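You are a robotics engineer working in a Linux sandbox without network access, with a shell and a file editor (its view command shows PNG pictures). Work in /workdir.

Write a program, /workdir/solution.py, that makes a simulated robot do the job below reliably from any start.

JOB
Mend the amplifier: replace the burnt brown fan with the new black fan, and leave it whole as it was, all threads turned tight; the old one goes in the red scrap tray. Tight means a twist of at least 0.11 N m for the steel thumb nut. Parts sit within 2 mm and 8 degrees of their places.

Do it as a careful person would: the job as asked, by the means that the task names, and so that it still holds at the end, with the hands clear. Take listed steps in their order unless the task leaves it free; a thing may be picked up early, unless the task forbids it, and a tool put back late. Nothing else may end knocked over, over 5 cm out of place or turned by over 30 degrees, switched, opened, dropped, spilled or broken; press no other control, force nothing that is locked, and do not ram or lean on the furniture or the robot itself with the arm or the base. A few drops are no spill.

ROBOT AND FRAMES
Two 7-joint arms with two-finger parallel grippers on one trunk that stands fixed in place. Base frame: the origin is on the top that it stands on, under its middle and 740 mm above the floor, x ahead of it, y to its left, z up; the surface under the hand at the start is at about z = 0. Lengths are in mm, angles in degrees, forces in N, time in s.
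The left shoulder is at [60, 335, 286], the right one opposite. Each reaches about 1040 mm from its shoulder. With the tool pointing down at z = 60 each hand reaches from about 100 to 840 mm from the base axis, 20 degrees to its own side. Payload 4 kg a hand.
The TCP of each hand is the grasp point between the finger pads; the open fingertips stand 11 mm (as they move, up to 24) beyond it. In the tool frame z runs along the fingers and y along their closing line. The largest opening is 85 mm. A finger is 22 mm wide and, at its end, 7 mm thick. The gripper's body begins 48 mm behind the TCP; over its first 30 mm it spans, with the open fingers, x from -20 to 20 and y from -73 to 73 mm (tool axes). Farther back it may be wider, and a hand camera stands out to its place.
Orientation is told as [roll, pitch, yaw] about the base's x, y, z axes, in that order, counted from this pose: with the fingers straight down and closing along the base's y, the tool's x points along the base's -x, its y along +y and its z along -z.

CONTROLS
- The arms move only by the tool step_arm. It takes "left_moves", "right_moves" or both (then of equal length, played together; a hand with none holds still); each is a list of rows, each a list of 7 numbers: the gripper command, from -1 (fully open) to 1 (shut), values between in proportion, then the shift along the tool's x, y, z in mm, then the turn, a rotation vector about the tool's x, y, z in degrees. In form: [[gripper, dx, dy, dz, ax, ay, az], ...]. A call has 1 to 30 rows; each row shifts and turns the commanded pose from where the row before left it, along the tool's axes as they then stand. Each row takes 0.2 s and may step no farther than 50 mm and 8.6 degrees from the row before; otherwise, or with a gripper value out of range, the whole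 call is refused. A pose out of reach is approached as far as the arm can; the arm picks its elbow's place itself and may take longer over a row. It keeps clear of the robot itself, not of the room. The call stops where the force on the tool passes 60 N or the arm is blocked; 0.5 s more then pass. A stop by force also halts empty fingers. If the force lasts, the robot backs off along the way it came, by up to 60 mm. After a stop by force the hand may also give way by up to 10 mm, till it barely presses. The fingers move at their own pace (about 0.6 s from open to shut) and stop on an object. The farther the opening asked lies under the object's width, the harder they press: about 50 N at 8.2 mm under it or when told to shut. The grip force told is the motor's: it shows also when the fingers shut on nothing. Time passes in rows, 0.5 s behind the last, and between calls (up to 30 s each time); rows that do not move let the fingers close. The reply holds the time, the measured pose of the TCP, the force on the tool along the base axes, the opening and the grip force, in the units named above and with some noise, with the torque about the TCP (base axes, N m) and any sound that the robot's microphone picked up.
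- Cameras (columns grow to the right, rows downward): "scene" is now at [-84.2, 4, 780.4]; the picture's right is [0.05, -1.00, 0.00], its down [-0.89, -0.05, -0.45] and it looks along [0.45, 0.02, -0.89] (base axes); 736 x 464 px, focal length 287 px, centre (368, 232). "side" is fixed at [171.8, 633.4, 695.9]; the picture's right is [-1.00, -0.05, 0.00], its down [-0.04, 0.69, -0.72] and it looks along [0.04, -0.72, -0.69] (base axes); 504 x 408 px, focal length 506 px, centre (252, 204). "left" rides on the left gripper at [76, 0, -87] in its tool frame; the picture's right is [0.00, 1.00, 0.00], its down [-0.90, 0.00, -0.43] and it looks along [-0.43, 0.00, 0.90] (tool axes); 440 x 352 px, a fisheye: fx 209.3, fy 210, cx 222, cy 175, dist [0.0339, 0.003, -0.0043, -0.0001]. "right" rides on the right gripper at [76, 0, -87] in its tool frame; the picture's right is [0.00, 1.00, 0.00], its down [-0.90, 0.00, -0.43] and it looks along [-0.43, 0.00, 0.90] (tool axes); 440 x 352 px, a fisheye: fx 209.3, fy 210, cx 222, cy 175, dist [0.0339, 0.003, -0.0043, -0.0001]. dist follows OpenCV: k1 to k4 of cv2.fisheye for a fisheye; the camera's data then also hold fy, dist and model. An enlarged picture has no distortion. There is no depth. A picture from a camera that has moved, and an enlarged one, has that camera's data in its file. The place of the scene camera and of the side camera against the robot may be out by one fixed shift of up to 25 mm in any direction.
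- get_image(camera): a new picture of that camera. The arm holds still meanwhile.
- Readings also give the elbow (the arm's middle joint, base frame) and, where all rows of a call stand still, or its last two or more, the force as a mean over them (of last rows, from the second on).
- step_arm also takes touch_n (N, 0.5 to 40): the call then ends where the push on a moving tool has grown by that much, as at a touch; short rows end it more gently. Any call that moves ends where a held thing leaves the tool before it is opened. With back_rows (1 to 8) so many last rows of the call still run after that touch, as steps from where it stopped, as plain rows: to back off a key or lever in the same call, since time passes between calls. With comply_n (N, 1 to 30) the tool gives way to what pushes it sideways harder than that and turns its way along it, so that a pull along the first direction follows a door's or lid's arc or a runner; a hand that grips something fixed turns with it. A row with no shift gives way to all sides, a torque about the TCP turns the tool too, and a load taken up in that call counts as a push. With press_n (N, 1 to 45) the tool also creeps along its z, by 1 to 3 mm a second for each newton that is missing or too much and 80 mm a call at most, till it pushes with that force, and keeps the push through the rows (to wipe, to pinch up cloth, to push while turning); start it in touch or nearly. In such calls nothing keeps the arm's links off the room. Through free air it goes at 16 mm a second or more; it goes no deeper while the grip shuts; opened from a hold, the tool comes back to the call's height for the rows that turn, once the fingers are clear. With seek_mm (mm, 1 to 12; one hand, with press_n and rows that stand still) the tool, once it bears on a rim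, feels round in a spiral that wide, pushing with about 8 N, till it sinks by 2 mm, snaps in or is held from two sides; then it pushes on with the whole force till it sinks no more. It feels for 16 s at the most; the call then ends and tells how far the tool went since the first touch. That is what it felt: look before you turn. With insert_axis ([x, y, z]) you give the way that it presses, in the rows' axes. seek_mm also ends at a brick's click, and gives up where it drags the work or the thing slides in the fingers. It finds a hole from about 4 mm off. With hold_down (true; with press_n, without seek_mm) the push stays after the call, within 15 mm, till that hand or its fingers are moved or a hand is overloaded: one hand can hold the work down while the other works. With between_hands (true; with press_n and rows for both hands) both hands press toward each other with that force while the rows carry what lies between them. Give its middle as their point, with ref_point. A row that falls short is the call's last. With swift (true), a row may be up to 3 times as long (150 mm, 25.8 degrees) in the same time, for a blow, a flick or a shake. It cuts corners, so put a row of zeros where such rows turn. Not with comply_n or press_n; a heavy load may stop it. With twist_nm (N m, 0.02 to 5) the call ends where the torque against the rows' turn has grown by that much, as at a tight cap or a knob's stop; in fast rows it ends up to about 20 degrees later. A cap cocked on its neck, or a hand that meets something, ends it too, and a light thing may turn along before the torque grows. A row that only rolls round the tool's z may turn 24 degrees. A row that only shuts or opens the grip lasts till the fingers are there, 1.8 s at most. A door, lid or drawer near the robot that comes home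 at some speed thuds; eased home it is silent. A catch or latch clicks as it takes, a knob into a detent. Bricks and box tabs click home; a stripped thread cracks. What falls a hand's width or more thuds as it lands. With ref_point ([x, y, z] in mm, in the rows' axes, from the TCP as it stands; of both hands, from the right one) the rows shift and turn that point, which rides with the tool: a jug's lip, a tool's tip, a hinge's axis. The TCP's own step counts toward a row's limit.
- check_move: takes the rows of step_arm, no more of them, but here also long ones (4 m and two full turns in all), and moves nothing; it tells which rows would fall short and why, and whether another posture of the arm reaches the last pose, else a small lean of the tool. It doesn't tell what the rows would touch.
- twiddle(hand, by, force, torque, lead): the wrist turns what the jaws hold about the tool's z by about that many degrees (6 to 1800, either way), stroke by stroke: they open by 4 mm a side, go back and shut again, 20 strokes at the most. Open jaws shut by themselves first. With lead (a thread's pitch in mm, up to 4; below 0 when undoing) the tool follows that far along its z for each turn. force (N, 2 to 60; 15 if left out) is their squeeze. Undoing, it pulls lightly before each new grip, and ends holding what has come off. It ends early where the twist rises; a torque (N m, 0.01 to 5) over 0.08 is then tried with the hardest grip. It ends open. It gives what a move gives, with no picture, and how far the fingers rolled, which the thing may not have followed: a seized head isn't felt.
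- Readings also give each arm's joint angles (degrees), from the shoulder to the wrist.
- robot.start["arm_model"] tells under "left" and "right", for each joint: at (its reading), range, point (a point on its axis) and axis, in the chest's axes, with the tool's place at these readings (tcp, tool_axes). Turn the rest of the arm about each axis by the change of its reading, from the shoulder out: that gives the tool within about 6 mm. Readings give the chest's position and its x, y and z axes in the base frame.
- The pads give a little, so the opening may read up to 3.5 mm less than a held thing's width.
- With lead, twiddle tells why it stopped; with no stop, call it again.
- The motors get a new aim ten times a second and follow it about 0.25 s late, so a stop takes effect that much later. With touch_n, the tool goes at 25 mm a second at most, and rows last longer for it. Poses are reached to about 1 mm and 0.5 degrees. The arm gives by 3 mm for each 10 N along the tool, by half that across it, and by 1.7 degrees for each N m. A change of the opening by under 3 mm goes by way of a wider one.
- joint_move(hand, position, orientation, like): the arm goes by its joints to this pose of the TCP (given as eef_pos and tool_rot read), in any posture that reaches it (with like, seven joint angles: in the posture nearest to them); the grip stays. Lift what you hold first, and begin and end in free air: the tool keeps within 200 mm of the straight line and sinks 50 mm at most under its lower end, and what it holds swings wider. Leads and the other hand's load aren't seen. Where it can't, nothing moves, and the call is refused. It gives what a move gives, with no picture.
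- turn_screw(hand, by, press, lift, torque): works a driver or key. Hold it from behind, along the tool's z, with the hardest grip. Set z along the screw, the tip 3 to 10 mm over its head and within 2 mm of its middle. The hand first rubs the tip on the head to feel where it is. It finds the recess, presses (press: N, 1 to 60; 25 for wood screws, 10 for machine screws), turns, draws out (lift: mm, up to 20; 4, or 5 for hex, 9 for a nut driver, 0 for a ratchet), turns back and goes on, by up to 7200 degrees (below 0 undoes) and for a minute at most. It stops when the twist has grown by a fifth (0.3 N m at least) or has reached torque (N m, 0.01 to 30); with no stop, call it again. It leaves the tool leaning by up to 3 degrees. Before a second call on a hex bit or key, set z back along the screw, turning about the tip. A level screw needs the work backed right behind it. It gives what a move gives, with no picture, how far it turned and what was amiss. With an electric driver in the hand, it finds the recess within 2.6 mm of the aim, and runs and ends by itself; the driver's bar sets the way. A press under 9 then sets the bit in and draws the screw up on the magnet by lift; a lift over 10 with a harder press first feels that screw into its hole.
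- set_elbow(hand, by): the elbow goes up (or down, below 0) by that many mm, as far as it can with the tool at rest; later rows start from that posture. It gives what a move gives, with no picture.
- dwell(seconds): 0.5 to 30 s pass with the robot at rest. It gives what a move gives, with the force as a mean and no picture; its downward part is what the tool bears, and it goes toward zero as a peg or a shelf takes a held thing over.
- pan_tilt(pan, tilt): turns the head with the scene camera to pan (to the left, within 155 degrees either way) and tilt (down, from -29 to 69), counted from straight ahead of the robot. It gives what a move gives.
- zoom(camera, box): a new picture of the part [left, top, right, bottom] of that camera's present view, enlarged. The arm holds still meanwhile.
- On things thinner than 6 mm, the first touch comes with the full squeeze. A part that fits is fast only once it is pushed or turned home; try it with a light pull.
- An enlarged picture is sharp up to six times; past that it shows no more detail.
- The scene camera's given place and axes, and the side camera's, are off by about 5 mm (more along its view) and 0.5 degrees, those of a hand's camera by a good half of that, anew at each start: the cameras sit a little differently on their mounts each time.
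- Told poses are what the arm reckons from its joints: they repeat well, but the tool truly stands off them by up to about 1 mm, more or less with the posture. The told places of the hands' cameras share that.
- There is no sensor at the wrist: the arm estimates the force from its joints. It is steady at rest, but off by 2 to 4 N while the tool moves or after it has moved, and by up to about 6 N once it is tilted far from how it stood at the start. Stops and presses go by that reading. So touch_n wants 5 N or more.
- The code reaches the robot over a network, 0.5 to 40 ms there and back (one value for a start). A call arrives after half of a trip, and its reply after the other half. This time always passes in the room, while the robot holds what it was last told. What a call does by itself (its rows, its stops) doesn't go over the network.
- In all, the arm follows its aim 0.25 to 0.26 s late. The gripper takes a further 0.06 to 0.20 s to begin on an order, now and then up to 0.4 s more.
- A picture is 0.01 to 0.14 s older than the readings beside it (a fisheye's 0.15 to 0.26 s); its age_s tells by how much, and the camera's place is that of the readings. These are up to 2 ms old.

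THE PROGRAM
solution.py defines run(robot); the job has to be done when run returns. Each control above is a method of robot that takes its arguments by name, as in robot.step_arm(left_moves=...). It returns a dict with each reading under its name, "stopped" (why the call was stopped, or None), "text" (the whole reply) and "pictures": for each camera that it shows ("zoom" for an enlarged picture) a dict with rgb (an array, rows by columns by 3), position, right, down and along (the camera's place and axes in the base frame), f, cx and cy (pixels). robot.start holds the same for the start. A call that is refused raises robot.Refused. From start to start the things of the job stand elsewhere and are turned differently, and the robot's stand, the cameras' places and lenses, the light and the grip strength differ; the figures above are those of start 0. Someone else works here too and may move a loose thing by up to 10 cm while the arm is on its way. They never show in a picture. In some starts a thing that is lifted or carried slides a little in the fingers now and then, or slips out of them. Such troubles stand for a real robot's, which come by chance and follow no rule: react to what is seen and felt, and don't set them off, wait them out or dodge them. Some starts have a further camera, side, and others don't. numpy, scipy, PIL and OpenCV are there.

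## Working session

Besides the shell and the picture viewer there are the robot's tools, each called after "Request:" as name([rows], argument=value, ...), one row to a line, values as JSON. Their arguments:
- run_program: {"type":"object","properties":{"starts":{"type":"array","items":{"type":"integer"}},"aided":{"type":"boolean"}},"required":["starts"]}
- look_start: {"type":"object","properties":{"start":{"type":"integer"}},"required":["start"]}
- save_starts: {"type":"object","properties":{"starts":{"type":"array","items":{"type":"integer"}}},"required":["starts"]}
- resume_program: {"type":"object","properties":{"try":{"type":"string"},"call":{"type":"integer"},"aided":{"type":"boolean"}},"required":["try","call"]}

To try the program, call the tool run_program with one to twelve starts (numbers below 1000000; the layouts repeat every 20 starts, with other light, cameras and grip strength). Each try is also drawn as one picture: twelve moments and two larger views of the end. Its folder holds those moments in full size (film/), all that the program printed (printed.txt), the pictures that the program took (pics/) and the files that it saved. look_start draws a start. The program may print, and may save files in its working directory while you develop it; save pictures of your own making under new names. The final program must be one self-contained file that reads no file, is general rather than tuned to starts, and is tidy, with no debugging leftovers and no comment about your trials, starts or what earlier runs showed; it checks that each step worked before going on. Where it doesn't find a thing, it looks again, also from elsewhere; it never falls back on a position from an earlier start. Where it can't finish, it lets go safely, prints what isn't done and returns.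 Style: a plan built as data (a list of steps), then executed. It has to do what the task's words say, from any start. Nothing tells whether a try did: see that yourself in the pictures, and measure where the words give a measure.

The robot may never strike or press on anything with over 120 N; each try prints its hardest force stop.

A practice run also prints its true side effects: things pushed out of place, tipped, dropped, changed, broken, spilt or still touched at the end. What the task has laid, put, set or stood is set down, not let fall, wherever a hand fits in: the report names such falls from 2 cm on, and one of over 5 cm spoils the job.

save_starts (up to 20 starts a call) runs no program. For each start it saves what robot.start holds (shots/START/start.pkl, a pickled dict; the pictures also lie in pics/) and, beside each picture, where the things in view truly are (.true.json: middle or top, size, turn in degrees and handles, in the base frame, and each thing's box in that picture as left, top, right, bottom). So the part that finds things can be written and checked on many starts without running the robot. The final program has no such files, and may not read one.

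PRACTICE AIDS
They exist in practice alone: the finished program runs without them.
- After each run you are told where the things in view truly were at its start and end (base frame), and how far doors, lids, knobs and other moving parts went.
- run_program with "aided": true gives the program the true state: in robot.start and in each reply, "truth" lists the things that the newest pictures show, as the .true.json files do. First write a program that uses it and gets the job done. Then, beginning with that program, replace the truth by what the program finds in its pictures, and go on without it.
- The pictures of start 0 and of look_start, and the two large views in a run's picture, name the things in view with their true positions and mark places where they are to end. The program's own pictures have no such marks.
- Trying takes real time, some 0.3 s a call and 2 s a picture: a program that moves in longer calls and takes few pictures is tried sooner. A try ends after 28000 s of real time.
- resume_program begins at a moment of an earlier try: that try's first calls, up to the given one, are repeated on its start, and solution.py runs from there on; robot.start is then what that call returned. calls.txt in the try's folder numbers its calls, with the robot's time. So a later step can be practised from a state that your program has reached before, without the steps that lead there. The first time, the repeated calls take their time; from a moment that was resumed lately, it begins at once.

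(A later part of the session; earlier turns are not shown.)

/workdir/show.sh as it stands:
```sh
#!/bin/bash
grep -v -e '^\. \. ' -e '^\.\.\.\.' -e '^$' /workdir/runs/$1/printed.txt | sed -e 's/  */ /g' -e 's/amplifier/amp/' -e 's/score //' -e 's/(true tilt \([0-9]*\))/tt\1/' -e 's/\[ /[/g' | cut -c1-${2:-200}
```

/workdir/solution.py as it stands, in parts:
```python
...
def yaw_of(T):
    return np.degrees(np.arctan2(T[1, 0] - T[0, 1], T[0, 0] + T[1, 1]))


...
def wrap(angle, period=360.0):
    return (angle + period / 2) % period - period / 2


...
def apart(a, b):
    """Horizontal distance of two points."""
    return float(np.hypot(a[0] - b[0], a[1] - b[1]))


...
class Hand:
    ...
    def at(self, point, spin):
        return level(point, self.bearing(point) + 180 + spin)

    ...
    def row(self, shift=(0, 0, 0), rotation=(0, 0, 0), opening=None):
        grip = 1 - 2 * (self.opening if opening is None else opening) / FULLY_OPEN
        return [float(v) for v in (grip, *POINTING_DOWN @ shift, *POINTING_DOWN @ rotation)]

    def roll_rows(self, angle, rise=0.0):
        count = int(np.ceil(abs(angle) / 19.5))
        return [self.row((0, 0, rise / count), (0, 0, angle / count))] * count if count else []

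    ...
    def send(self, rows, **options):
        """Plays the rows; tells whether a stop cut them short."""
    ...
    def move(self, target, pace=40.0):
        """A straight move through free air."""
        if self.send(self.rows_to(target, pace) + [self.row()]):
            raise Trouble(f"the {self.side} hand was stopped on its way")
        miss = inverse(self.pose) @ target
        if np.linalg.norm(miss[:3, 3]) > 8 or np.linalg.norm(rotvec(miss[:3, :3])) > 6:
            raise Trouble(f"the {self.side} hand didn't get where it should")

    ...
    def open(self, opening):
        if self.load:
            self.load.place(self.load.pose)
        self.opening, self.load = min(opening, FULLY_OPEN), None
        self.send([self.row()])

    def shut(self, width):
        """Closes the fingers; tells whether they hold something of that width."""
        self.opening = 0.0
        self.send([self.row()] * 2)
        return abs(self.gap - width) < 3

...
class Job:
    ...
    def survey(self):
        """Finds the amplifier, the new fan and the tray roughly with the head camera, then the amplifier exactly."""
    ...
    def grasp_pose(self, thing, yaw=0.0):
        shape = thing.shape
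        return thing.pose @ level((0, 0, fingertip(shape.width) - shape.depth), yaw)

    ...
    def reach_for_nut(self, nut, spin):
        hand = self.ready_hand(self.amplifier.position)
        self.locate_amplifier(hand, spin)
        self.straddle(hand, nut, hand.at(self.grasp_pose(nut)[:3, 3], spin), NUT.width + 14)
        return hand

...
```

```bash
cd /workdir; for s in 23 35; do ./show.sh 021_start$s 150 | grep -v -e settle -e set_elbow | grep -B3 -A1 -m1 'no longer'; done; for s in 21 24 35 38; do echo $s; ./show.sh 021_start$s 150 | sed -n '/screw the first/,$p' | grep -e ' amp ' -e 'twiddle:' | cut -c1-90; done
```

```text
 #132 275s scrap tray 1.00 at [319.24 -194.07 29.54] yaw 0.2 tilt 3.4 ERR [0.28 -0.71 -1.44] yaw 0.2 tt3
 #135 277s amp 0.71 at [324.32 19.27 46.64] yaw 1.6 tilt 2.3 ERR [-4.66 0.35 1.65] yaw 0.6 tt0
 #139 281s amp 1.00 at [328.27 19.5 44.93] yaw 1.3 tilt 0.2 ERR [-0.72 0.49 -0.07] yaw 0.3 tt0
Trying to lay the old fan in the scrap tray: the amp is no longer where it was.
== lay the old fan in the scrap tray #142 286s
 #133 275s scrap tray 1.00 at [320.3 -193.57 30.62] yaw -0.0 tilt 3.0 ERR [0.28 -0.15 -1.36] yaw -0.0 tt3
 #136 278s amp 0.75 at [325.37 20.46 45.93] yaw -0.4 tilt 1.3 ERR [-3.62 0.5 0.93] yaw -0.4 tt0
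 #140 281s amp 1.00 at [329.75 21.03 44.07] yaw -0.6 tilt 0.3 ERR [0.76 1.03 -0.93] yaw -0.6 tt0
Trying to lay the old fan in the scrap tray: the amp is no longer where it was.
== lay the old fan in the scrap tray #143 287s
21
 #236 387s amp 1.00 at [328.76 19.36 45.09] yaw 0.9 tilt 0.3 ERR [0.75 -0.65 0.09] yaw -0.
 #262 489s twiddle: fingers rolled: 95.0 | strokes: 3 | stopped: the twist at the wrist ro
 #267 492s amp 1.00 at [329.67 19.44 44.4 ] yaw -1.5 tilt 0.6 ERR [-0.31 -0.58 -0.6 ] yaw 
 #293 524s amp 0.99 at [330.25 20.09 44.87] yaw -1.6 tilt 1.4 ERR [0.25 0.04 -0.13] yaw 0.
 #320 630s twiddle: fingers rolled: 126.0 | strokes: 3 | stopped: the twist at the wrist r
 #325 633s amp 0.99 at [324.94 15.48 45.01] yaw -13.4 tilt 1.2 ERR [-1.04 -0.56 0.01] yaw 
 #335 642s amp 1.00 at [325.92 14.83 44.3 ] yaw -13.4 tilt 0.6 ERR [-0.07 -1.19 -0.7 ] yaw
The amp is mended.
24
 #232 389s amp 1.00 at [327.75 20.06 45.16] yaw 1.1 tilt 0.5 ERR [0.74 0.05 0.16] yaw 0.1 
 #257 492s twiddle: fingers rolled: 109.0 | strokes: 3 | stopped: the twist at the wrist r
 #262 495s amp 1.00 at [332.83 27.04 45.12] yaw -17.7 tilt 0.2 ERR [-1.17 0.04 0.12] yaw 0
 #287 528s amp 1.00 at [333.75 27.43 45.23] yaw -17.6 tilt 0.9 ERR [-0.25 0.4 0.23] yaw 0.
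 #312 632s twiddle: fingers rolled: 94.0 | strokes: 3 | stopped: the twist at the wrist ro
 #317 634s amp 1.00 at [331.83 27.07 44.89] yaw -20.1 tilt 1.2 ERR [-1.17 0.03 -0.11] yaw 
 #327 644s amp 1.00 at [332.42 27.33 44.76] yaw -20.0 tilt 1.0 ERR [-0.57 0.3 -0.24] yaw -
The amp is mended.
35
 #250 399s amp 1.00 at [329.61 20.62 45.04] yaw -0.5 tilt 0.3 ERR [0.62 0.61 0.04] yaw -0.
 #277 515s twiddle: fingers rolled: 95.0 | strokes: 4 | stopped: the twist at the wrist ro
 #282 518s amp 1.00 at [338.96 25.51 45.17] yaw -26.1 tilt 0.4 ERR [-0.02 -0.49 0.17] yaw 
 #310 553s amp 1.00 at [339.48 25.67 45.61] yaw -26.1 tilt 0.6 ERR [0.5 -0.31 0.61] yaw -0
 #335 658s twiddle: fingers rolled: 94.0 | strokes: 3 | stopped: the twist at the wrist ro
 #340 661s amp 1.00 at [336.76 24.99 45.06] yaw -30.8 tilt 0.7 ERR [-0.26 -1.02 0.06] yaw 
 #350 671s amp 1.00 at [337.75 25.49 45.02] yaw -30.8 tilt 0.5 ERR [0.76 -0.53 0.02] yaw 0
The amp is mended.
38
 #236 389s amp 1.00 at [328.68 20.2 45.22] yaw 1.2 tilt 0.3 ERR [-0.31 0.19 0.22] yaw 0.2 
 #264 496s twiddle: fingers rolled: 117.0 | strokes: 3 | stopped: the twist at the wrist r
 #269 499s amp 1.00 at [329.98 20.13 44.8 ] yaw -0.2 tilt 0.3 ERR [-0.02 0.12 -0.2 ] yaw -
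 #295 532s amp 1.00 at [330.2 19.74 44.92] yaw -0.3 tilt 0.5 ERR [0.2 -0.27 -0.08] yaw -0.
 #321 636s twiddle: fingers rolled: 94.0 | strokes: 3 | stopped: the twist at the wrist ro
 #326 639s amp 1.00 at [328.88 18.5 44.8 ] yaw -0.5 tilt 0.4 ERR [-1.13 0.48 -0.2 ] yaw 0.
 #336 648s amp 1.00 at [329.07 18.04 44.77] yaw -0.5 tilt 0.7 ERR [-0.91 0.02 -0.23] yaw 0
The amp is mended.
```

```bash
cd /workdir; cat > x3.py <<'E'
def _tq(hand,n=3):
    hand.send([hand.row()]*n); r=hand.reading
    return r[hand.side+'_wrist_torque'][2], r[hand.side+'_wrist_force'][2]
def _yaws(job):
    t=job.robot.get_image(camera='right')['truth']
    n=min((x for x in t if x['name']=='steel thumb nut'),key=lambda x:apart(x['centre'],job.hand.position)); a=[x for x in t if x['name']=='amplifier heat sink']
    return 'nut %s amp %s'%(n['yaw'],a[0]['yaw'] if a else None)
def _curve(job,hand,title,step,n,limit=9):
    t0,f0=_tq(hand); y0=yaw_of(hand.pose); out=[]
    for k in range(n):
        hand.send([hand.row((0,0,0),(0,0,step))]+[hand.row()]*3); r=hand.reading; t=r['right_wrist_torque'][2]
        out.append('%.0f:%.3f'%(wrap(yaw_of(hand.pose)-y0),t))
        if abs(t-t0)>limit: break
    print(title,'t0 %.3f fz %.1f'%(t0,f0),' '.join(out),'fz %.1f grip %.1f'%(r['right_wrist_force'][2],r['right_grasp_force']),_yaws(job))
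def _release(hand,title):
    a=_tq(hand); hand.open(27); b=_tq(hand); print(title,'held',a,'open',b,'twist %.3f'%(a[0]-b[0]))
def _exp(robot):
    job=Job(robot); job.survey(); nut=job.nuts[0]
    hand=job.reach_for_nut(nut,0); print('free',_tq(hand),_tq(hand),_tq(hand),_yaws(job)); print(hand.reading['text'])
    def grip(p):
        hand.move(hand.at(job.grasp_pose(nut)[:3,3],hand.spin),2); hand.shut(17.5); hand.send([hand.row((0,0,-p))])
    grip(4); _curve(job,hand,'undo',2,14); hand.send(hand.roll_rows(15)); _release(hand,'loose')
    grip(4); _curve(job,hand,'tighten',-2,34,0.28); _release(hand,'tight')
    grip(0); _curve(job,hand,'spin amp',-2,8,0.4); _release(hand,'sliding')
    grip(4); _curve(job,hand,'undo2',2,14); hand.send(hand.roll_rows(15)); _release(hand,'loose')
    hand.move(hand.at(job.grasp_pose(nut)[:3,3],40),2)
    hand.reading=robot.twiddle(hand='right',by=400,torque=0.16,lead=0.7); print(_yaws(job)); hand.open(27)
    grip(4); _curve(job,hand,'undo3',2,14); hand.send(hand.roll_rows(15)); _release(hand,'loose')
    grip(6); _curve(job,hand,'overtighten',-4,24,1.2); _release(hand,'tight')
_run=_exp
E
cat src/*.py tail.py x3.py > solution.py
```

```text
(no output)
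```

Request:
run_program(starts=[35,24], aided=true)

```text
start 35: the program ran to its end; ended at 253 s after 199 calls; force stops 0; side effects: none; picture: runs/022_start35/film.png
truly, at the start (base frame, mm): new black fan middle [400.0, 183.0, 17.0], turned -155.0 degrees; grey fan guard middle [329.0, 20.0, 69.0], turned -90.0 degrees; steel thumb nut middle [309.0, 40.0, 82.0], turned -90.0 degrees; steel thumb nut middle [349.0, 0.0, 82.0], turned -90.0 degrees; burnt brown fan middle [329.0, 20.0, 55.0], turned -90.0 degrees; red scrap tray top [319.0, -195.0, 14.0], turned -90.0 degrees; amplifier heat sink middle [329.0, 20.0, 43.0], turned -90.0 degrees; beige work board middle [345.0, 52.0, 6.0], turned -97.0 degrees; red scrap tray middle [319.0, -194.0, 21.0], turned -90.0 degrees; red trackball ball middle [577.0, 332.0, 24.0], turned -12.0 degrees; small white dish middle [577.0, 332.0, 10.0], turned -12.0 degrees; folded teal t-shirt middle [330.0, -453.0, 29.0], turned -179.0 degrees; folded teal t-shirt middle [334.0, -459.0, 9.0], turned 179.0 degrees
truly, at the end (base frame, mm): new black fan middle [400.0, 184.0, 17.0], turned -155.0 degrees; grey fan guard middle [330.0, 21.0, 69.0], turned -92.0 degrees; steel thumb nut middle [311.0, 41.0, 82.0], turned -92.0 degrees; steel thumb nut middle [349.0, 0.0, 82.0], turned -174.0 degrees; burnt brown fan middle [330.0, 21.0, 55.0], turned -92.0 degrees; red scrap tray top [319.0, -193.0, 14.0], turned -90.0 degrees; amplifier heat sink middle [330.0, 20.0, 43.0], turned -92.0 degrees; beige work board middle [345.0, 52.0, 6.0], turned -97.0 degrees; red scrap tray middle [319.0, -193.0, 21.0], turned -90.0 degrees; teal t-shirt middle [329.0, 518.0, 44.0], its own corners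 (two of the hem, then the upper outer ends) [[235.0, 510.0, 3.0], [339.0, 536.0, 2.0], [248.0, 392.0, 12.0], [260.0, 577.0, 1.0]], the middle of its top edge [438.0, 486.0, 4.0], 12% lying open; red trackball ball middle [577.0, 332.0, 24.0], turned -12.0 degrees; small white dish middle [577.0, 332.0, 10.0], turned -12.0 degrees
e held (0.11, 6.5) open (0.07, -1.0) twist 0.040
tighten t0 0.030 fz 6.0 -2:-0.020 -4:0.000 -6:0.050 -8:0.050 -10:0.040 -12:-0.030 -14:-0.050 -16:-0.010 -18:0.030 -20:0.100 -22:0.090 -24:0.100 -26:0.140 -28:0.120 -30:0.130 -32:0.140 -34:-0.020 -36:0.090 -38:0.170 -40:0.170 -42:0.160 -44:-0.010 -46:0.030 -48:0.100 -50:0.230 -52:-0.010 -54:0.090 -56:0.110 -58:0.210 -60:0.040 -62:0.220 -64:0.160 -66:0.180 -68:0.230 fz 6.5 grip 50.8 nut -118.0 amp -90.0
tight held (0.2, 8.2) open (0.12, -0.2) twist 0.080
spin amp t0 0.180 fz -0.7 -2:0.250 -4:0.070 -6:0.180 -7:0.260 -10:0.110 -12:0.190 -14:0.180 -16:0.130 fz 2.1 grip 50.8 nut -134.0 amp -91.0
sliding held (0.15, 3.3) open (0.08, -1.2) twist 0.070
undo2 t0 0.020 fz 7.1 2:-0.090 4:-0.080 6:-0.120 8:-0.160 10:-0.110 12:-0.160 14:-0.050 16:-0.100 18:-0.020 20:-0.030 22:0.050 24:-0.020 26:0.050 28:0.090 fz 6.0 grip 51.0 nut -130.0 amp -91.0
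loose held (-0.08, 3.5) open (0.09, -1.5) twist -0.170
  #142 186s twiddle: fingers rolled: 2.0 | strokes: 2 | stopped: the twist at the wrist rose to the torque asked for
nut -126.0 amp -93.0
undo3 t0 0.030 fz 7.4 1:0.060 4:0.050 6:-0.010 7:0.030 10:-0.030 11:-0.010 13:0.000 15:-0.060 17:-0.060 20:-0.060 22:-0.070 24:0.020 26:-0.060 28:-0.030 fz 7.0 grip 50.5 nut -103.0 amp -92.0
loose held (0.01, 7.2) open (0.05, -0.9) twist -0.040
overtighten t0 0.060 fz 13.9 -4:0.120 -8:0.170 -12:0.160 -16:0.190 -20:0.190 -23:0.130 -27:0.110 -32:0.190 -36:0.140 -39:0.140 -44:0.160 -47:0.140 -51:0.120 -56:0.220 -59:0.150 -64:0.250 -68:0.380 -71:0.260 -75:0.260 -79:0.180 -83:0.100 -88:0.200 -92:0.320 -95:0.370 fz 13.3 grip 50.8 nut -174.0 amp -92.0
tight held (0.33, 12.9) open (0.15, -0.5) twist 0.180
cpu 13
. . . . . . . . . . . . . . . . . . . . . . . . . . . . . . . . . . . . . . . . . . . . . . . . . . . . . . . . . . . . . . . . . . . . . . . . . . . . . . . . . . . . . . . . . . . . . . . . . . . . . . . . . . . . . . . . . . . . . . . . . . . . . . . . . . . . . . . . . . . . . . . . . . . . . . . . . . . . . . . . . . . . . . . . . . . . . . . . . . . . . . . . . . . . . . . . . . . . . . . . . . . . . . . . . . . . . . . . . . . . . . . . . . . . . . . . . . . . . . . . . . . . . . . . . . . . . . . . . . . . . . . . . . . . . . . . . . . . . . . . . . . . . . . . . . . . . . . . . . . . . . . . . . . . . . . . . . . . . . . . . . . . . . . . . . . . . . . . . . . . . . . . . . . . . . . . . . . . . . . . . . . . . . . . . . . . . . . . . . . . . . . . . . . . . . . . . . . . . . . .

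start 24: the program ran to its end; ended at 260 s after 199 calls; force stops 0; side effects: none; picture: runs/022_start24/film.png
truly, at the start (base frame, mm): new black fan middle [237.0, 182.0, 17.0], turned 46.0 degrees; grey fan guard middle [329.0, 20.0, 69.0], turned -90.0 degrees; steel thumb nut middle [309.0, 40.0, 82.0], turned -90.0 degrees; steel thumb nut middle [349.0, 0.0, 82.0], turned -90.0 degrees; burnt brown fan middle [329.0, 20.0, 55.0], turned -90.0 degrees; red scrap tray top [319.0, -195.0, 13.0], turned -90.0 degrees; beige work board middle [360.0, 48.0, 6.0], turned -86.0 degrees; amplifier heat sink middle [329.0, 20.0, 43.0], turned -90.0 degrees; red scrap tray middle [319.0, -194.0, 20.0], turned -90.0 degrees; grey t-shirt middle [614.0, -448.0, 54.0], its own corners (two of the hem, then the upper outer ends) [[697.0, -487.0, 2.0], [673.0, -469.0, 2.0], [703.0, -400.0, 26.0], [692.0, -407.0, 1.0]], the middle of its top edge [584.0, -438.0, 88.0], 10% lying open; red trackball ball middle [568.0, 371.0, 24.0], turned -23.0 degrees; small white dish middle [568.0, 371.0, 10.0], turned -23.0 degrees; folded teal t-shirt middle [330.0, -453.0, 29.0], turned -179.0 degrees; folded teal t-shirt middle [334.0, -459.0, 9.0], turned 179.0 degrees; teal t-shirt middle [328.0, 518.0, 44.0], its own corners (two of the hem, then the upper outer ends) [[235.0, 510.0, 3.0], [339.0, 536.0, 2.0], [248.0, 392.0, 12.0], [260.0, 577.0, 1.0]], the middle of its top edge [438.0, 486.0, 4.0], 12% lying open
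truly, at the end (base frame, mm): new black fan middle [236.0, 182.0, 17.0], turned 46.0 degrees; grey fan guard middle [330.0, 20.0, 69.0], turned -90.0 degrees; steel thumb nut middle [310.0, 40.0, 82.0], turned -90.0 degrees; steel thumb nut middle [350.0, 0.0, 82.0], turned -165.0 degrees; burnt brown fan middle [330.0, 20.0, 55.0], turned -90.0 degrees; red scrap tray top [319.0, -194.0, 13.0], turned -90.0 degrees; amplifier heat sink middle [330.0, 20.0, 43.0], turned -91.0 degrees; beige work board middle [360.0, 48.0, 6.0], turned -86.0 degrees; red scrap tray middle [319.0, -194.0, 20.0], turned -90.0 degrees; teal t-shirt middle [328.0, 518.0, 44.0], its own corners (two of the hem, then the upper outer ends) [[235.0, 510.0, 3.0], [339.0, 536.0, 2.0], [248.0, 392.0, 12.0], [260.0, 577.0, 1.0]], the middle of its top edge [438.0, 486.0, 4.0], 12% lying open; red trackball ball middle [568.0, 371.0, 24.0], turned -23.0 degrees; small white dish middle [568.0, 371.0, 10.0], turned -23.0 degrees
ist 0.070
tighten t0 -0.090 fz 7.6 -2:-0.070 -4:-0.040 -6:-0.050 -8:-0.140 -10:-0.050 -12:-0.050 -14:-0.010 -16:0.020 -18:0.030 -20:0.010 -22:-0.020 -24:0.040 -26:0.070 -28:0.030 -30:-0.030 -32:-0.120 -34:-0.160 -36:-0.030 -38:-0.070 -40:0.010 -42:-0.070 -44:-0.080 -46:0.010 -48:-0.060 -50:0.000 -52:-0.040 -54:0.010 -56:-0.020 -58:-0.150 -60:-0.060 -62:0.050 -63:0.060 -66:0.060 -67:-0.090 fz 8.8 grip 47.7 nut -118.0 amp -90.0
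tight held (-0.07, 8.8) open (-0.15, 0.9) twist 0.080
spin amp t0 -0.070 fz 1.4 -2:-0.070 -3:0.080 -5:0.080 -8:0.060 -10:0.010 -12:0.020 -14:-0.020 -15:-0.010 fz 1.6 grip 47.6 nut -131.0 amp -90.0
sliding held (-0.07, 3.6) open (-0.2, -0.4) twist 0.130
undo2 t0 -0.260 fz 10.2 2:-0.210 4:-0.260 6:-0.300 8:-0.270 10:-0.240 12:-0.330 13:-0.290 15:-0.350 18:-0.220 20:-0.190 22:-0.180 24:-0.120 26:-0.170 28:-0.110 fz 6.8 grip 47.7 nut -127.0 amp -90.0
loose held (-0.17, 4.9) open (-0.18, 3.2) twist 0.010
  #142 191s twiddle: fingers rolled: 1.0 | strokes: 2 | stopped: the twist at the wrist rose to the torque asked for
nut -124.0 amp -90.0
undo3 t0 -0.070 fz 7.4 2:-0.120 4:-0.230 6:-0.120 8:-0.190 10:-0.240 12:-0.240 14:-0.190 16:-0.160 18:-0.090 20:-0.170 22:-0.130 24:-0.080 26:-0.140 28:-0.140 fz 6.3 grip 47.3 nut -103.0 amp -90.0
loose held (-0.24, 6.0) open (-0.22, -0.1) twist -0.020
overtighten t0 -0.170 fz 11.2 -4:-0.030 -8:-0.070 -12:0.040 -16:-0.070 -20:-0.070 -24:-0.080 -28:0.000 -32:0.080 -36:0.080 -40:0.080 -44:0.100 -48:0.160 -52:0.150 -56:0.200 -60:0.170 -64:0.220 -68:0.200 -72:0.030 -76:0.050 -80:0.120 -83:0.090 -88:0.030 -92:0.080 -96:0.080 fz 13.1 grip 47.5 nut -165.0 amp -91.0
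tight held (0.03, 11.6) open (-0.07, 0.9) twist 0.100
cpu 12
. . . . . . . . . . . . . . . . . . . . . . . . . . . . . . . . . . . . . . . . . . . . . . . . . . . . . . . . . . . . . . . . . . . . . . . . . . . . . . . . . . . . . . . . . . . . . . . . . . . . . . . . . . . . . . . . . . . . . . . . . . . . . . . . . . . . . . . . . . . . . . . . . . . . . . . . . . . . . . . . . . . . . . . . . . . . . . . . . . . . . . . . . . . . . . . . . . . . . . . . . . . . . . . . . . . . . . . . . . . . . . . . . . . . . . . . . . . . . . . . . . . . . . . . . . . . . . . . . . . . . . . . . . . . . . . . . . . . . . . . . . . . . . . . . . . . . . . . . . . . . . . . . . . . . . . . . . . . . . . . . . . . . . . . . . . . . . . . . . . . . . . . . . . . . . . . . . . . . . . . . . . . . . . . . . . . . . . . . . . . . . . . . . . . . . . . . . . . . . . .
```

```bash
cd /workdir && ls && wc -l src/*.py tail.py build.sh && cat build.sh && cat src/a_geom.py src/b_view.py
```

```text
__pycache__
base.py
build.sh
dev.py
e1.py
e2.py
e3.py
e4.py
e5.py
e6.py
e7.py
e8.py
e9.py
mont.py
pics
rect.py
runs
shots
show.sh
solution.py
src
start0
sub.py
sum.sh
t1.py
t2.py
t3.py
t4.py
t5.py
t6.py
t7.py
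t8.py
tab.py
tab2.py
tail.py
v
x1.py
x2.py
x3.py
   70 src/a_geom.py
  265 src/b_view.py
  101 src/c_things.py
  227 src/d_hand.py
  634 src/e_job.py
   48 src/f_plan.py
   59 tail.py
    4 build.sh
 1408 total
#!/bin/bash
cd /workdir
if [ "$1" = final ]; then cat src/*.py > solution.py; else cat src/*.py tail.py > solution.py; fi
python3 -m py_compile solution.py && python3 -m pyflakes solution.py 2>/dev/null; wc -l solution.py
from contextlib import suppress
from dataclasses import dataclass

import numpy as np
import cv2
from scipy.ndimage import map_coordinates
from scipy.optimize import least_squares
from scipy.spatial.transform import Rotation

# ---------------------------------------------------------------- rigid poses (4 x 4, mm)

UP = np.array([0.0, 0.0, 1.0])
POINTING_DOWN = np.diag([-1.0, 1.0, -1.0])


def turn(rotvec):
    """Rotation matrix of a rotation vector given in degrees."""
    return cv2.Rodrigues(np.radians(np.asarray(rotvec, float)))[0]


def rotvec(R):
    return Rotation.from_matrix(R).as_rotvec(degrees=True)


def pose(p=(0, 0, 0), R=np.eye(3)):
    T = np.eye(4)
    T[:3, :3], T[:3, 3] = R, p
    return T


def level(p, yaw=0.0):
    return pose(p, turn([0, 0, yaw]))


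def raised(T, by):
    return pose(T[:3, 3] + by * UP, T[:3, :3])


def inverse(T):
    return pose(-T[:3, :3].T @ T[:3, 3], T[:3, :3].T)


def apply(T, points):
    return np.asarray(points, float) @ T[:3, :3].T + T[:3, 3]


def yaw_of(T):
    return np.degrees(np.arctan2(T[1, 0] - T[0, 1], T[0, 0] + T[1, 1]))


def lean_of(T):
    """The rotation vector that tips the vertical onto the frame's z."""
    return unit(np.cross(UP, T[:3, 2])) * tilt_of(T)


def tilt_of(T):
    return np.degrees(np.arccos(np.clip(T[2, 2], -1, 1)))


def wrap(angle, period=360.0):
    return (angle + period / 2) % period - period / 2


def unit(v):
    return v / np.maximum(np.linalg.norm(v, axis=-1, keepdims=True), 1e-9)


def apart(a, b):
    """Horizontal distance of two points."""
    return float(np.hypot(a[0] - b[0], a[1] - b[1]))


# ---------------------------------------------------------------- pictures

CHANNELS = {
    "light": lambda c: c.mean(2),
    "blue": lambda c: c[..., 2] - c[..., :2].max(2),
    "red": lambda c: c[..., 0] - c[..., 1:].max(2),
    "yellow": lambda c: c[..., :2].mean(2) - c[..., 2],
}
DARK = 25.0  # added to a brightness before it divides a contrast


class View:
    """A picture with its camera; `mount` corrects the camera's told place."""

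    def __init__(self, picture, mount=np.eye(4), hidden_by=()):
        self.rgb = cv2.GaussianBlur(np.asarray(picture["rgb"], np.float32), (0, 0), 0.7)
        axes = np.array([picture["right"], picture["down"], picture["along"]], float).T
        self.told = pose(picture["position"], Rotation.from_matrix(axes).as_matrix())
        self.camera = self.told @ mount
        self.eye = self.camera[:3, 3]
        self.focal = np.array([picture["f"], picture.get("fy", picture["f"])], float)
        self.centre = np.array([picture["cx"], picture["cy"]], float) - 0.5
        self.size = np.array(self.rgb.shape[1::-1])
        self.fisheye = picture["dist"] if picture.get("model") == "fisheye" else None
        self.hidden_by = list(hidden_by)
        self.channels = {name: make(self.rgb) for name, make in CHANNELS.items()}

    def project(self, points):
        c = (np.asarray(points, float) - self.eye) @ self.camera[:3, :3]
        if self.fisheye is None:
            flat = c[..., :2] / np.maximum(c[..., 2:], 1.0)
        else:
            angle = np.arctan2(np.linalg.norm(c[..., :2], axis=-1, keepdims=True), c[..., 2:])
            bent = angle * (1 + sum(k * angle ** (2 * i + 2) for i, k in enumerate(self.fisheye)))
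            flat = unit(c[..., :2]) * np.where(angle < 1.05, bent, 9.0)
        return self.centre + self.focal * flat

    def shows(self, pixels, margin=0.0):
        return ((pixels >= margin) & (pixels <= self.size - 1 - margin)).all(-1)

    def pixel_size(self, point):
        return np.linalg.norm(self.eye - point) / self.focal[0]

    def plan(self, middle, half, cell):
        """The picture laid out on the level plane through `middle`.

        Gives the cells' points, which of them are seen, their colours and each channel's relative slope.
        """
        ticks = np.arange(-np.ceil(half / cell), np.ceil(half / cell) + 1) * cell
        x, y = np.meshgrid(ticks, ticks)
        points = np.asarray(middle, float) + np.stack([x, y, 0 * x], -1)
        pixels = self.project(points).astype(np.float32)
        seen = self.shows(pixels) & ~blocked(self.eye, points.reshape(-1, 3), self.hidden_by).reshape(x.shape)
        rgb = cv2.GaussianBlur(self.rgb, (0, 0), max(0.3, 0.5 * cell / self.pixel_size(middle)))
        rgb = cv2.remap(rgb, pixels, None, cv2.INTER_LINEAR, borderMode=cv2.BORDER_REPLICATE)
        light = cv2.GaussianBlur(rgb.mean(2), (0, 0), 1.0) + DARK
        slopes = {name: (cv2.Sobel(make(rgb), -1, 1, 0) + 1j * cv2.Sobel(make(rgb), -1, 0, 1)) * seen / (4 * light)
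                  for name, make in CHANNELS.items()}
        return points, seen, rgb, slopes


def box_distance(points, box):
    """Distance of points from a box (pose, low corner, high corner); negative inside it."""
    T, low, high = box
    local = apply(inverse(T), points)
    beyond = np.maximum(low - local, local - high)
    return np.linalg.norm(np.maximum(beyond, 0), axis=-1) + np.minimum(beyond.max(-1), 0)


def blocked(eye, points, boxes):
    """Which points lie behind one of the boxes, seen from eye."""
    hidden = np.zeros(len(points), bool)
    for T, low, high in boxes:
        back = inverse(T)
        start = apply(back, points)
        ray = apply(back, eye) - start
        ray[np.abs(ray) < 1e-9] = 1e-9
        a, b = (np.asarray(low) - start) / ray, (np.asarray(high) - start) / ray
        enter, leave = np.minimum(a, b).max(1), np.maximum(a, b).min(1)
        hidden |= (enter < leave) & (leave > 0) & (enter < 1)
    return hidden


# ---------------------------------------------------------------- finding edge models in pictures

class Edges:
    """Points along level edges of a part, with their outward directions.

    sign: how the channel changes going outward (0: either way).
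    wall: the height of the wall below the edge; where that wall faces the camera, the
    outline is its foot (a wall of None hides the point there instead).
    """

    def __init__(self, outline, z, channel, sign, wall=0.0):
        points, outward = outline
        self.points = np.c_[points, np.full(len(points), float(z))]
        self.outward = np.c_[outward, np.zeros(len(points))]
        self.channel, self.sign, self.wall = channel, sign, wall

    def seen_from(self, eye):
        """Points, directions along the edge and directions across it, in the part's frame."""
        points = self.points.copy()
        facing = ((eye - points) * self.outward).sum(1) > 0
        keep = ~facing if self.wall is None else np.ones(len(points), bool)
        points[facing, 2] -= self.wall or 0.0
        return points[keep], np.cross(UP, self.outward[keep]), self.outward[keep]


class Drum:
    """The outline of a cylinder about the part's z, and the rim of the end that faces the camera."""

    sign = 0

    def __init__(self, radius, top, bottom, channel):
        self.radius, self.ends, self.channel = radius, (top, bottom), channel
        self.outward = np.c_[circle(1.0, int(5 * radius))[1], np.zeros(int(5 * radius))]
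        self.points = self.outward * radius + UP * bottom

    def seen_from(self, eye):
        pieces = []
        wall_faces = self.outward @ eye > self.radius
        for z, face in zip(self.ends, (UP, -UP)):
            outward = self.outward[wall_faces | ((eye[2] - z) * face[2] > 0)]
            across = unit(outward - np.outer(outward @ unit(eye), unit(eye)))
            pieces.append((outward * self.radius + UP * z, np.cross(UP, outward), across))
        if np.hypot(*eye[:2]) > 2 * self.radius:
            heights = np.linspace(*self.ends, 8)[1:-1]
            for side in (-1, 1):
                angle = np.arctan2(eye[1], eye[0]) + side * np.arccos(self.radius / np.hypot(*eye[:2]))
                outward = np.tile([np.cos(angle), np.sin(angle), 0.0], (len(heights), 1))
                pieces.append((outward * self.radius + np.outer(heights, UP), 0 * outward + UP, outward))
        return joined(pieces)


def circle(radius, count, centre=(0, 0), inward=False, bars=0.0):
    angle = (np.arange(count) + 0.5) * 2 * np.pi / count
    outward = np.c_[np.cos(angle), np.sin(angle)]
    keep = np.abs(outward * radius).min(1) >= bars
    return (outward * radius + centre)[keep], (-outward if inward else outward)[keep]


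def rectangle(half_x, half_y, corner, pitch=2.5):
    points, outward = [], []
    for axis, (across, along) in enumerate([(half_x, half_y), (half_y, half_x)]):
        for side in (-1, 1):
            for t in np.linspace(corner - along, along - corner, int(2 * (along - corner) / pitch) + 1):
                points.append(np.roll([side * across, t], axis))
                outward.append(np.roll([side, 0.0], axis))
    return np.array(points), np.array(outward)


def joined(outlines):
    return tuple(np.concatenate(part) for part in zip(*outlines))


def search(view, model, turns, middle, radius, count=1, own=()):
    """The poses around `middle`, at its height, at which the model's edges best match the picture.

    turns: the orientations to try; own: boxes in the model's frame that hide parts of it.
    Gives (merit, pose) pairs, the best first.
    """
    middle = np.asarray(middle, float)
    cell = max(1.0, 0.8 * view.pixel_size(middle))
    extent = max(np.linalg.norm(edges.points, axis=1).max() for edges in model) + 20
    points, seen, _, slopes = view.plan(middle, radius + extent, cell)
    fields = {}
    for channel, signed in {(edges.channel, edges.sign != 0) for edges in model}:
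        slope = slopes[channel] / (np.abs(slopes[channel]) + 0.08)
        slope = slope if signed else slope ** 2 / (np.abs(slope) + 1e-9)
        fields[channel, signed] = np.fft.fft2(slope)
    ray = view.eye - middle
    best, which = np.full(seen.shape, -1.0), np.zeros(seen.shape, int)
    for i, R in enumerate(turns):
        stencils, total = {key: np.zeros(seen.shape, complex) for key in fields}, 0
        for edges in model:
            seen_edges = edges.seen_from(ray @ R)
            local, along, across = (v[~blocked(ray @ R, seen_edges[0], own)] @ R.T for v in seen_edges)
            flat = local + (local - ray) * local[:, 2:] / (ray[2] - local[:, 2:])
            along, across = (v - np.outer(v[:, 2] / ray[2], ray) for v in (along, across))
            normal = 1j * (along[:, 0] + 1j * along[:, 1])
            normal *= np.sign((normal.conj() * (across[:, 0] + 1j * across[:, 1])).real) / (np.abs(normal) + 1e-9)
            column, row = np.round(flat[:, :2] / cell).astype(int).T
            np.add.at(stencils[edges.channel, edges.sign != 0], (row, column),
                      normal * edges.sign if edges.sign else normal ** 2)
            total += len(local)
        merit = np.fft.ifft2(sum(fields[key] * np.fft.fft2(stencils[key]).conj() for key in fields)).real / total
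        which[merit > best], best = i, np.maximum(best, merit)
    best[np.linalg.norm(points - middle, axis=-1) > radius] = -1
    found = []
    for _ in range(count):
        at = np.unravel_index(best.argmax(), best.shape)
        if best[at] > 0:
            found.append((float(best[at]), pose(points[at], turns[which[at]])))
        best[np.linalg.norm(points - points[at], axis=-1) < 0.5 * extent] = -1
    return found


def match_edges(view, model, T, reach, boxes):
    """For each visible model point: the point, the picture's normal, and where the edge really is."""
    found, expected = [np.zeros((0, 8))], 0
    eye = apply(inverse(T), view.eye)
    for edges in model:
        local, along, across = edges.seen_from(eye)
        points = apply(T, local)
        pixels = view.project(points)
        along, across = (view.project(apply(T, local + 0.1 * v)) - pixels for v in (along, across))
        normal = unit(np.c_[along[:, 1], -along[:, 0]])
        per_mm = 10 * (normal * across).sum(1)
        normal *= np.sign(per_mm)[:, None]
        keep = view.shows(pixels, 3) & ~blocked(view.eye, points, boxes) & (np.abs(per_mm) > 0.05)
        if not keep.any():
            continue
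        local, pixels, normal, per_mm = local[keep], pixels[keep], normal[keep], np.abs(per_mm[keep])
        expected += len(local)
        span = max(2.0, reach * float(np.median(per_mm)))
        steps = np.arange(-np.ceil(span) - 1.5, np.ceil(span) + 1.6, 0.5)
        side = np.c_[-normal[:, 1], normal[:, 0]]
        at = (pixels[:, None, None] + steps[:, None, None] * normal[:, None, None]
              + np.array([-1.5, 0, 1.5])[:, None] * side[:, None, None])
        profile, light = (map_coordinates(view.channels[name], [at[..., 1], at[..., 0]], order=1, mode="nearest")
                          .mean(2) for name in (edges.channel, "light"))
        slope = (profile[:, 4:] - profile[:, :-4]) / (light.mean(1, keepdims=True) + DARK)
        slope = slope * edges.sign if edges.sign else np.abs(slope)
        steps = steps[2:-2]
        peak = (slope[:, 1:-1] >= slope[:, :-2]) & (slope[:, 1:-1] >= slope[:, 2:])
        merit = np.sqrt(np.maximum(slope[:, 1:-1], 0)) * peak * np.exp(-0.5 * (steps[1:-1] / span) ** 2)
        best = merit.argmax(1) + 1
        rows = np.arange(len(best))
        before, top, after = slope[rows, best - 1], slope[rows, best], slope[rows, best + 1]
        shift = steps[best] + 0.25 * (before - after) / np.minimum(before - 2 * top + after, -1e-9)
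        good = (merit.max(1) > 0) & (top > 0.03)
        target = (pixels * normal).sum(1) + shift
        found.append(np.c_[local, normal, target, per_mm, np.minimum(top / 0.15, 1.0)][good])
    return np.concatenate(found), expected


def fit(view, model, guess, slack, own=(), tolerance=0.3):
    """Pose that lays the model's edges on those in the view, and the share of edges that agree.

    slack: how far the pose may be expected to lie from the guess (mm, then degrees, base axes).
    own: boxes in the model's frame that hide parts of it; tolerance: of an edge that agrees (mm).
    """
    def posed(q):
        return pose(guess[:3, 3] + q[:3], turn(q[3:]) @ guess[:3, :3])

    def misses(q):
        return ((view.project(apply(posed(q), m[:, :3])) * m[:, 3:5]).sum(1) - m[:, 5]) / m[:, 6]

    q, prior = np.zeros(6), np.diag(1.0 / np.square(slack))
    for reach in np.maximum((3, 2, 1.2, 0.7, 0.5), 1.5 * tolerance):
        T = posed(q)
        m, expected = match_edges(view, model, T, reach, view.hidden_by + [(T @ B, *size) for B, *size in own])
        if len(m) < 12:
            return guess, 0.0
        miss = misses(q)
        slopes = np.stack([(misses(q + 0.01 * d) - miss) / 0.01 for d in np.eye(6)], 1)
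        step = np.zeros(6)
        for scale in np.array([1.0, 0.6, 0.4, 0.3, 0.25]) * reach:
            weight = m[:, 7] / (1 + ((miss + slopes @ step) / scale) ** 2) ** 2 / reach ** 2
            step = -np.linalg.solve((slopes.T * weight) @ slopes + prior,
                                    (slopes.T * weight) @ miss + prior @ q)
        q = q + step
    return posed(q), float((np.abs(misses(q)) < tolerance).sum() / max(expected, 40))
```

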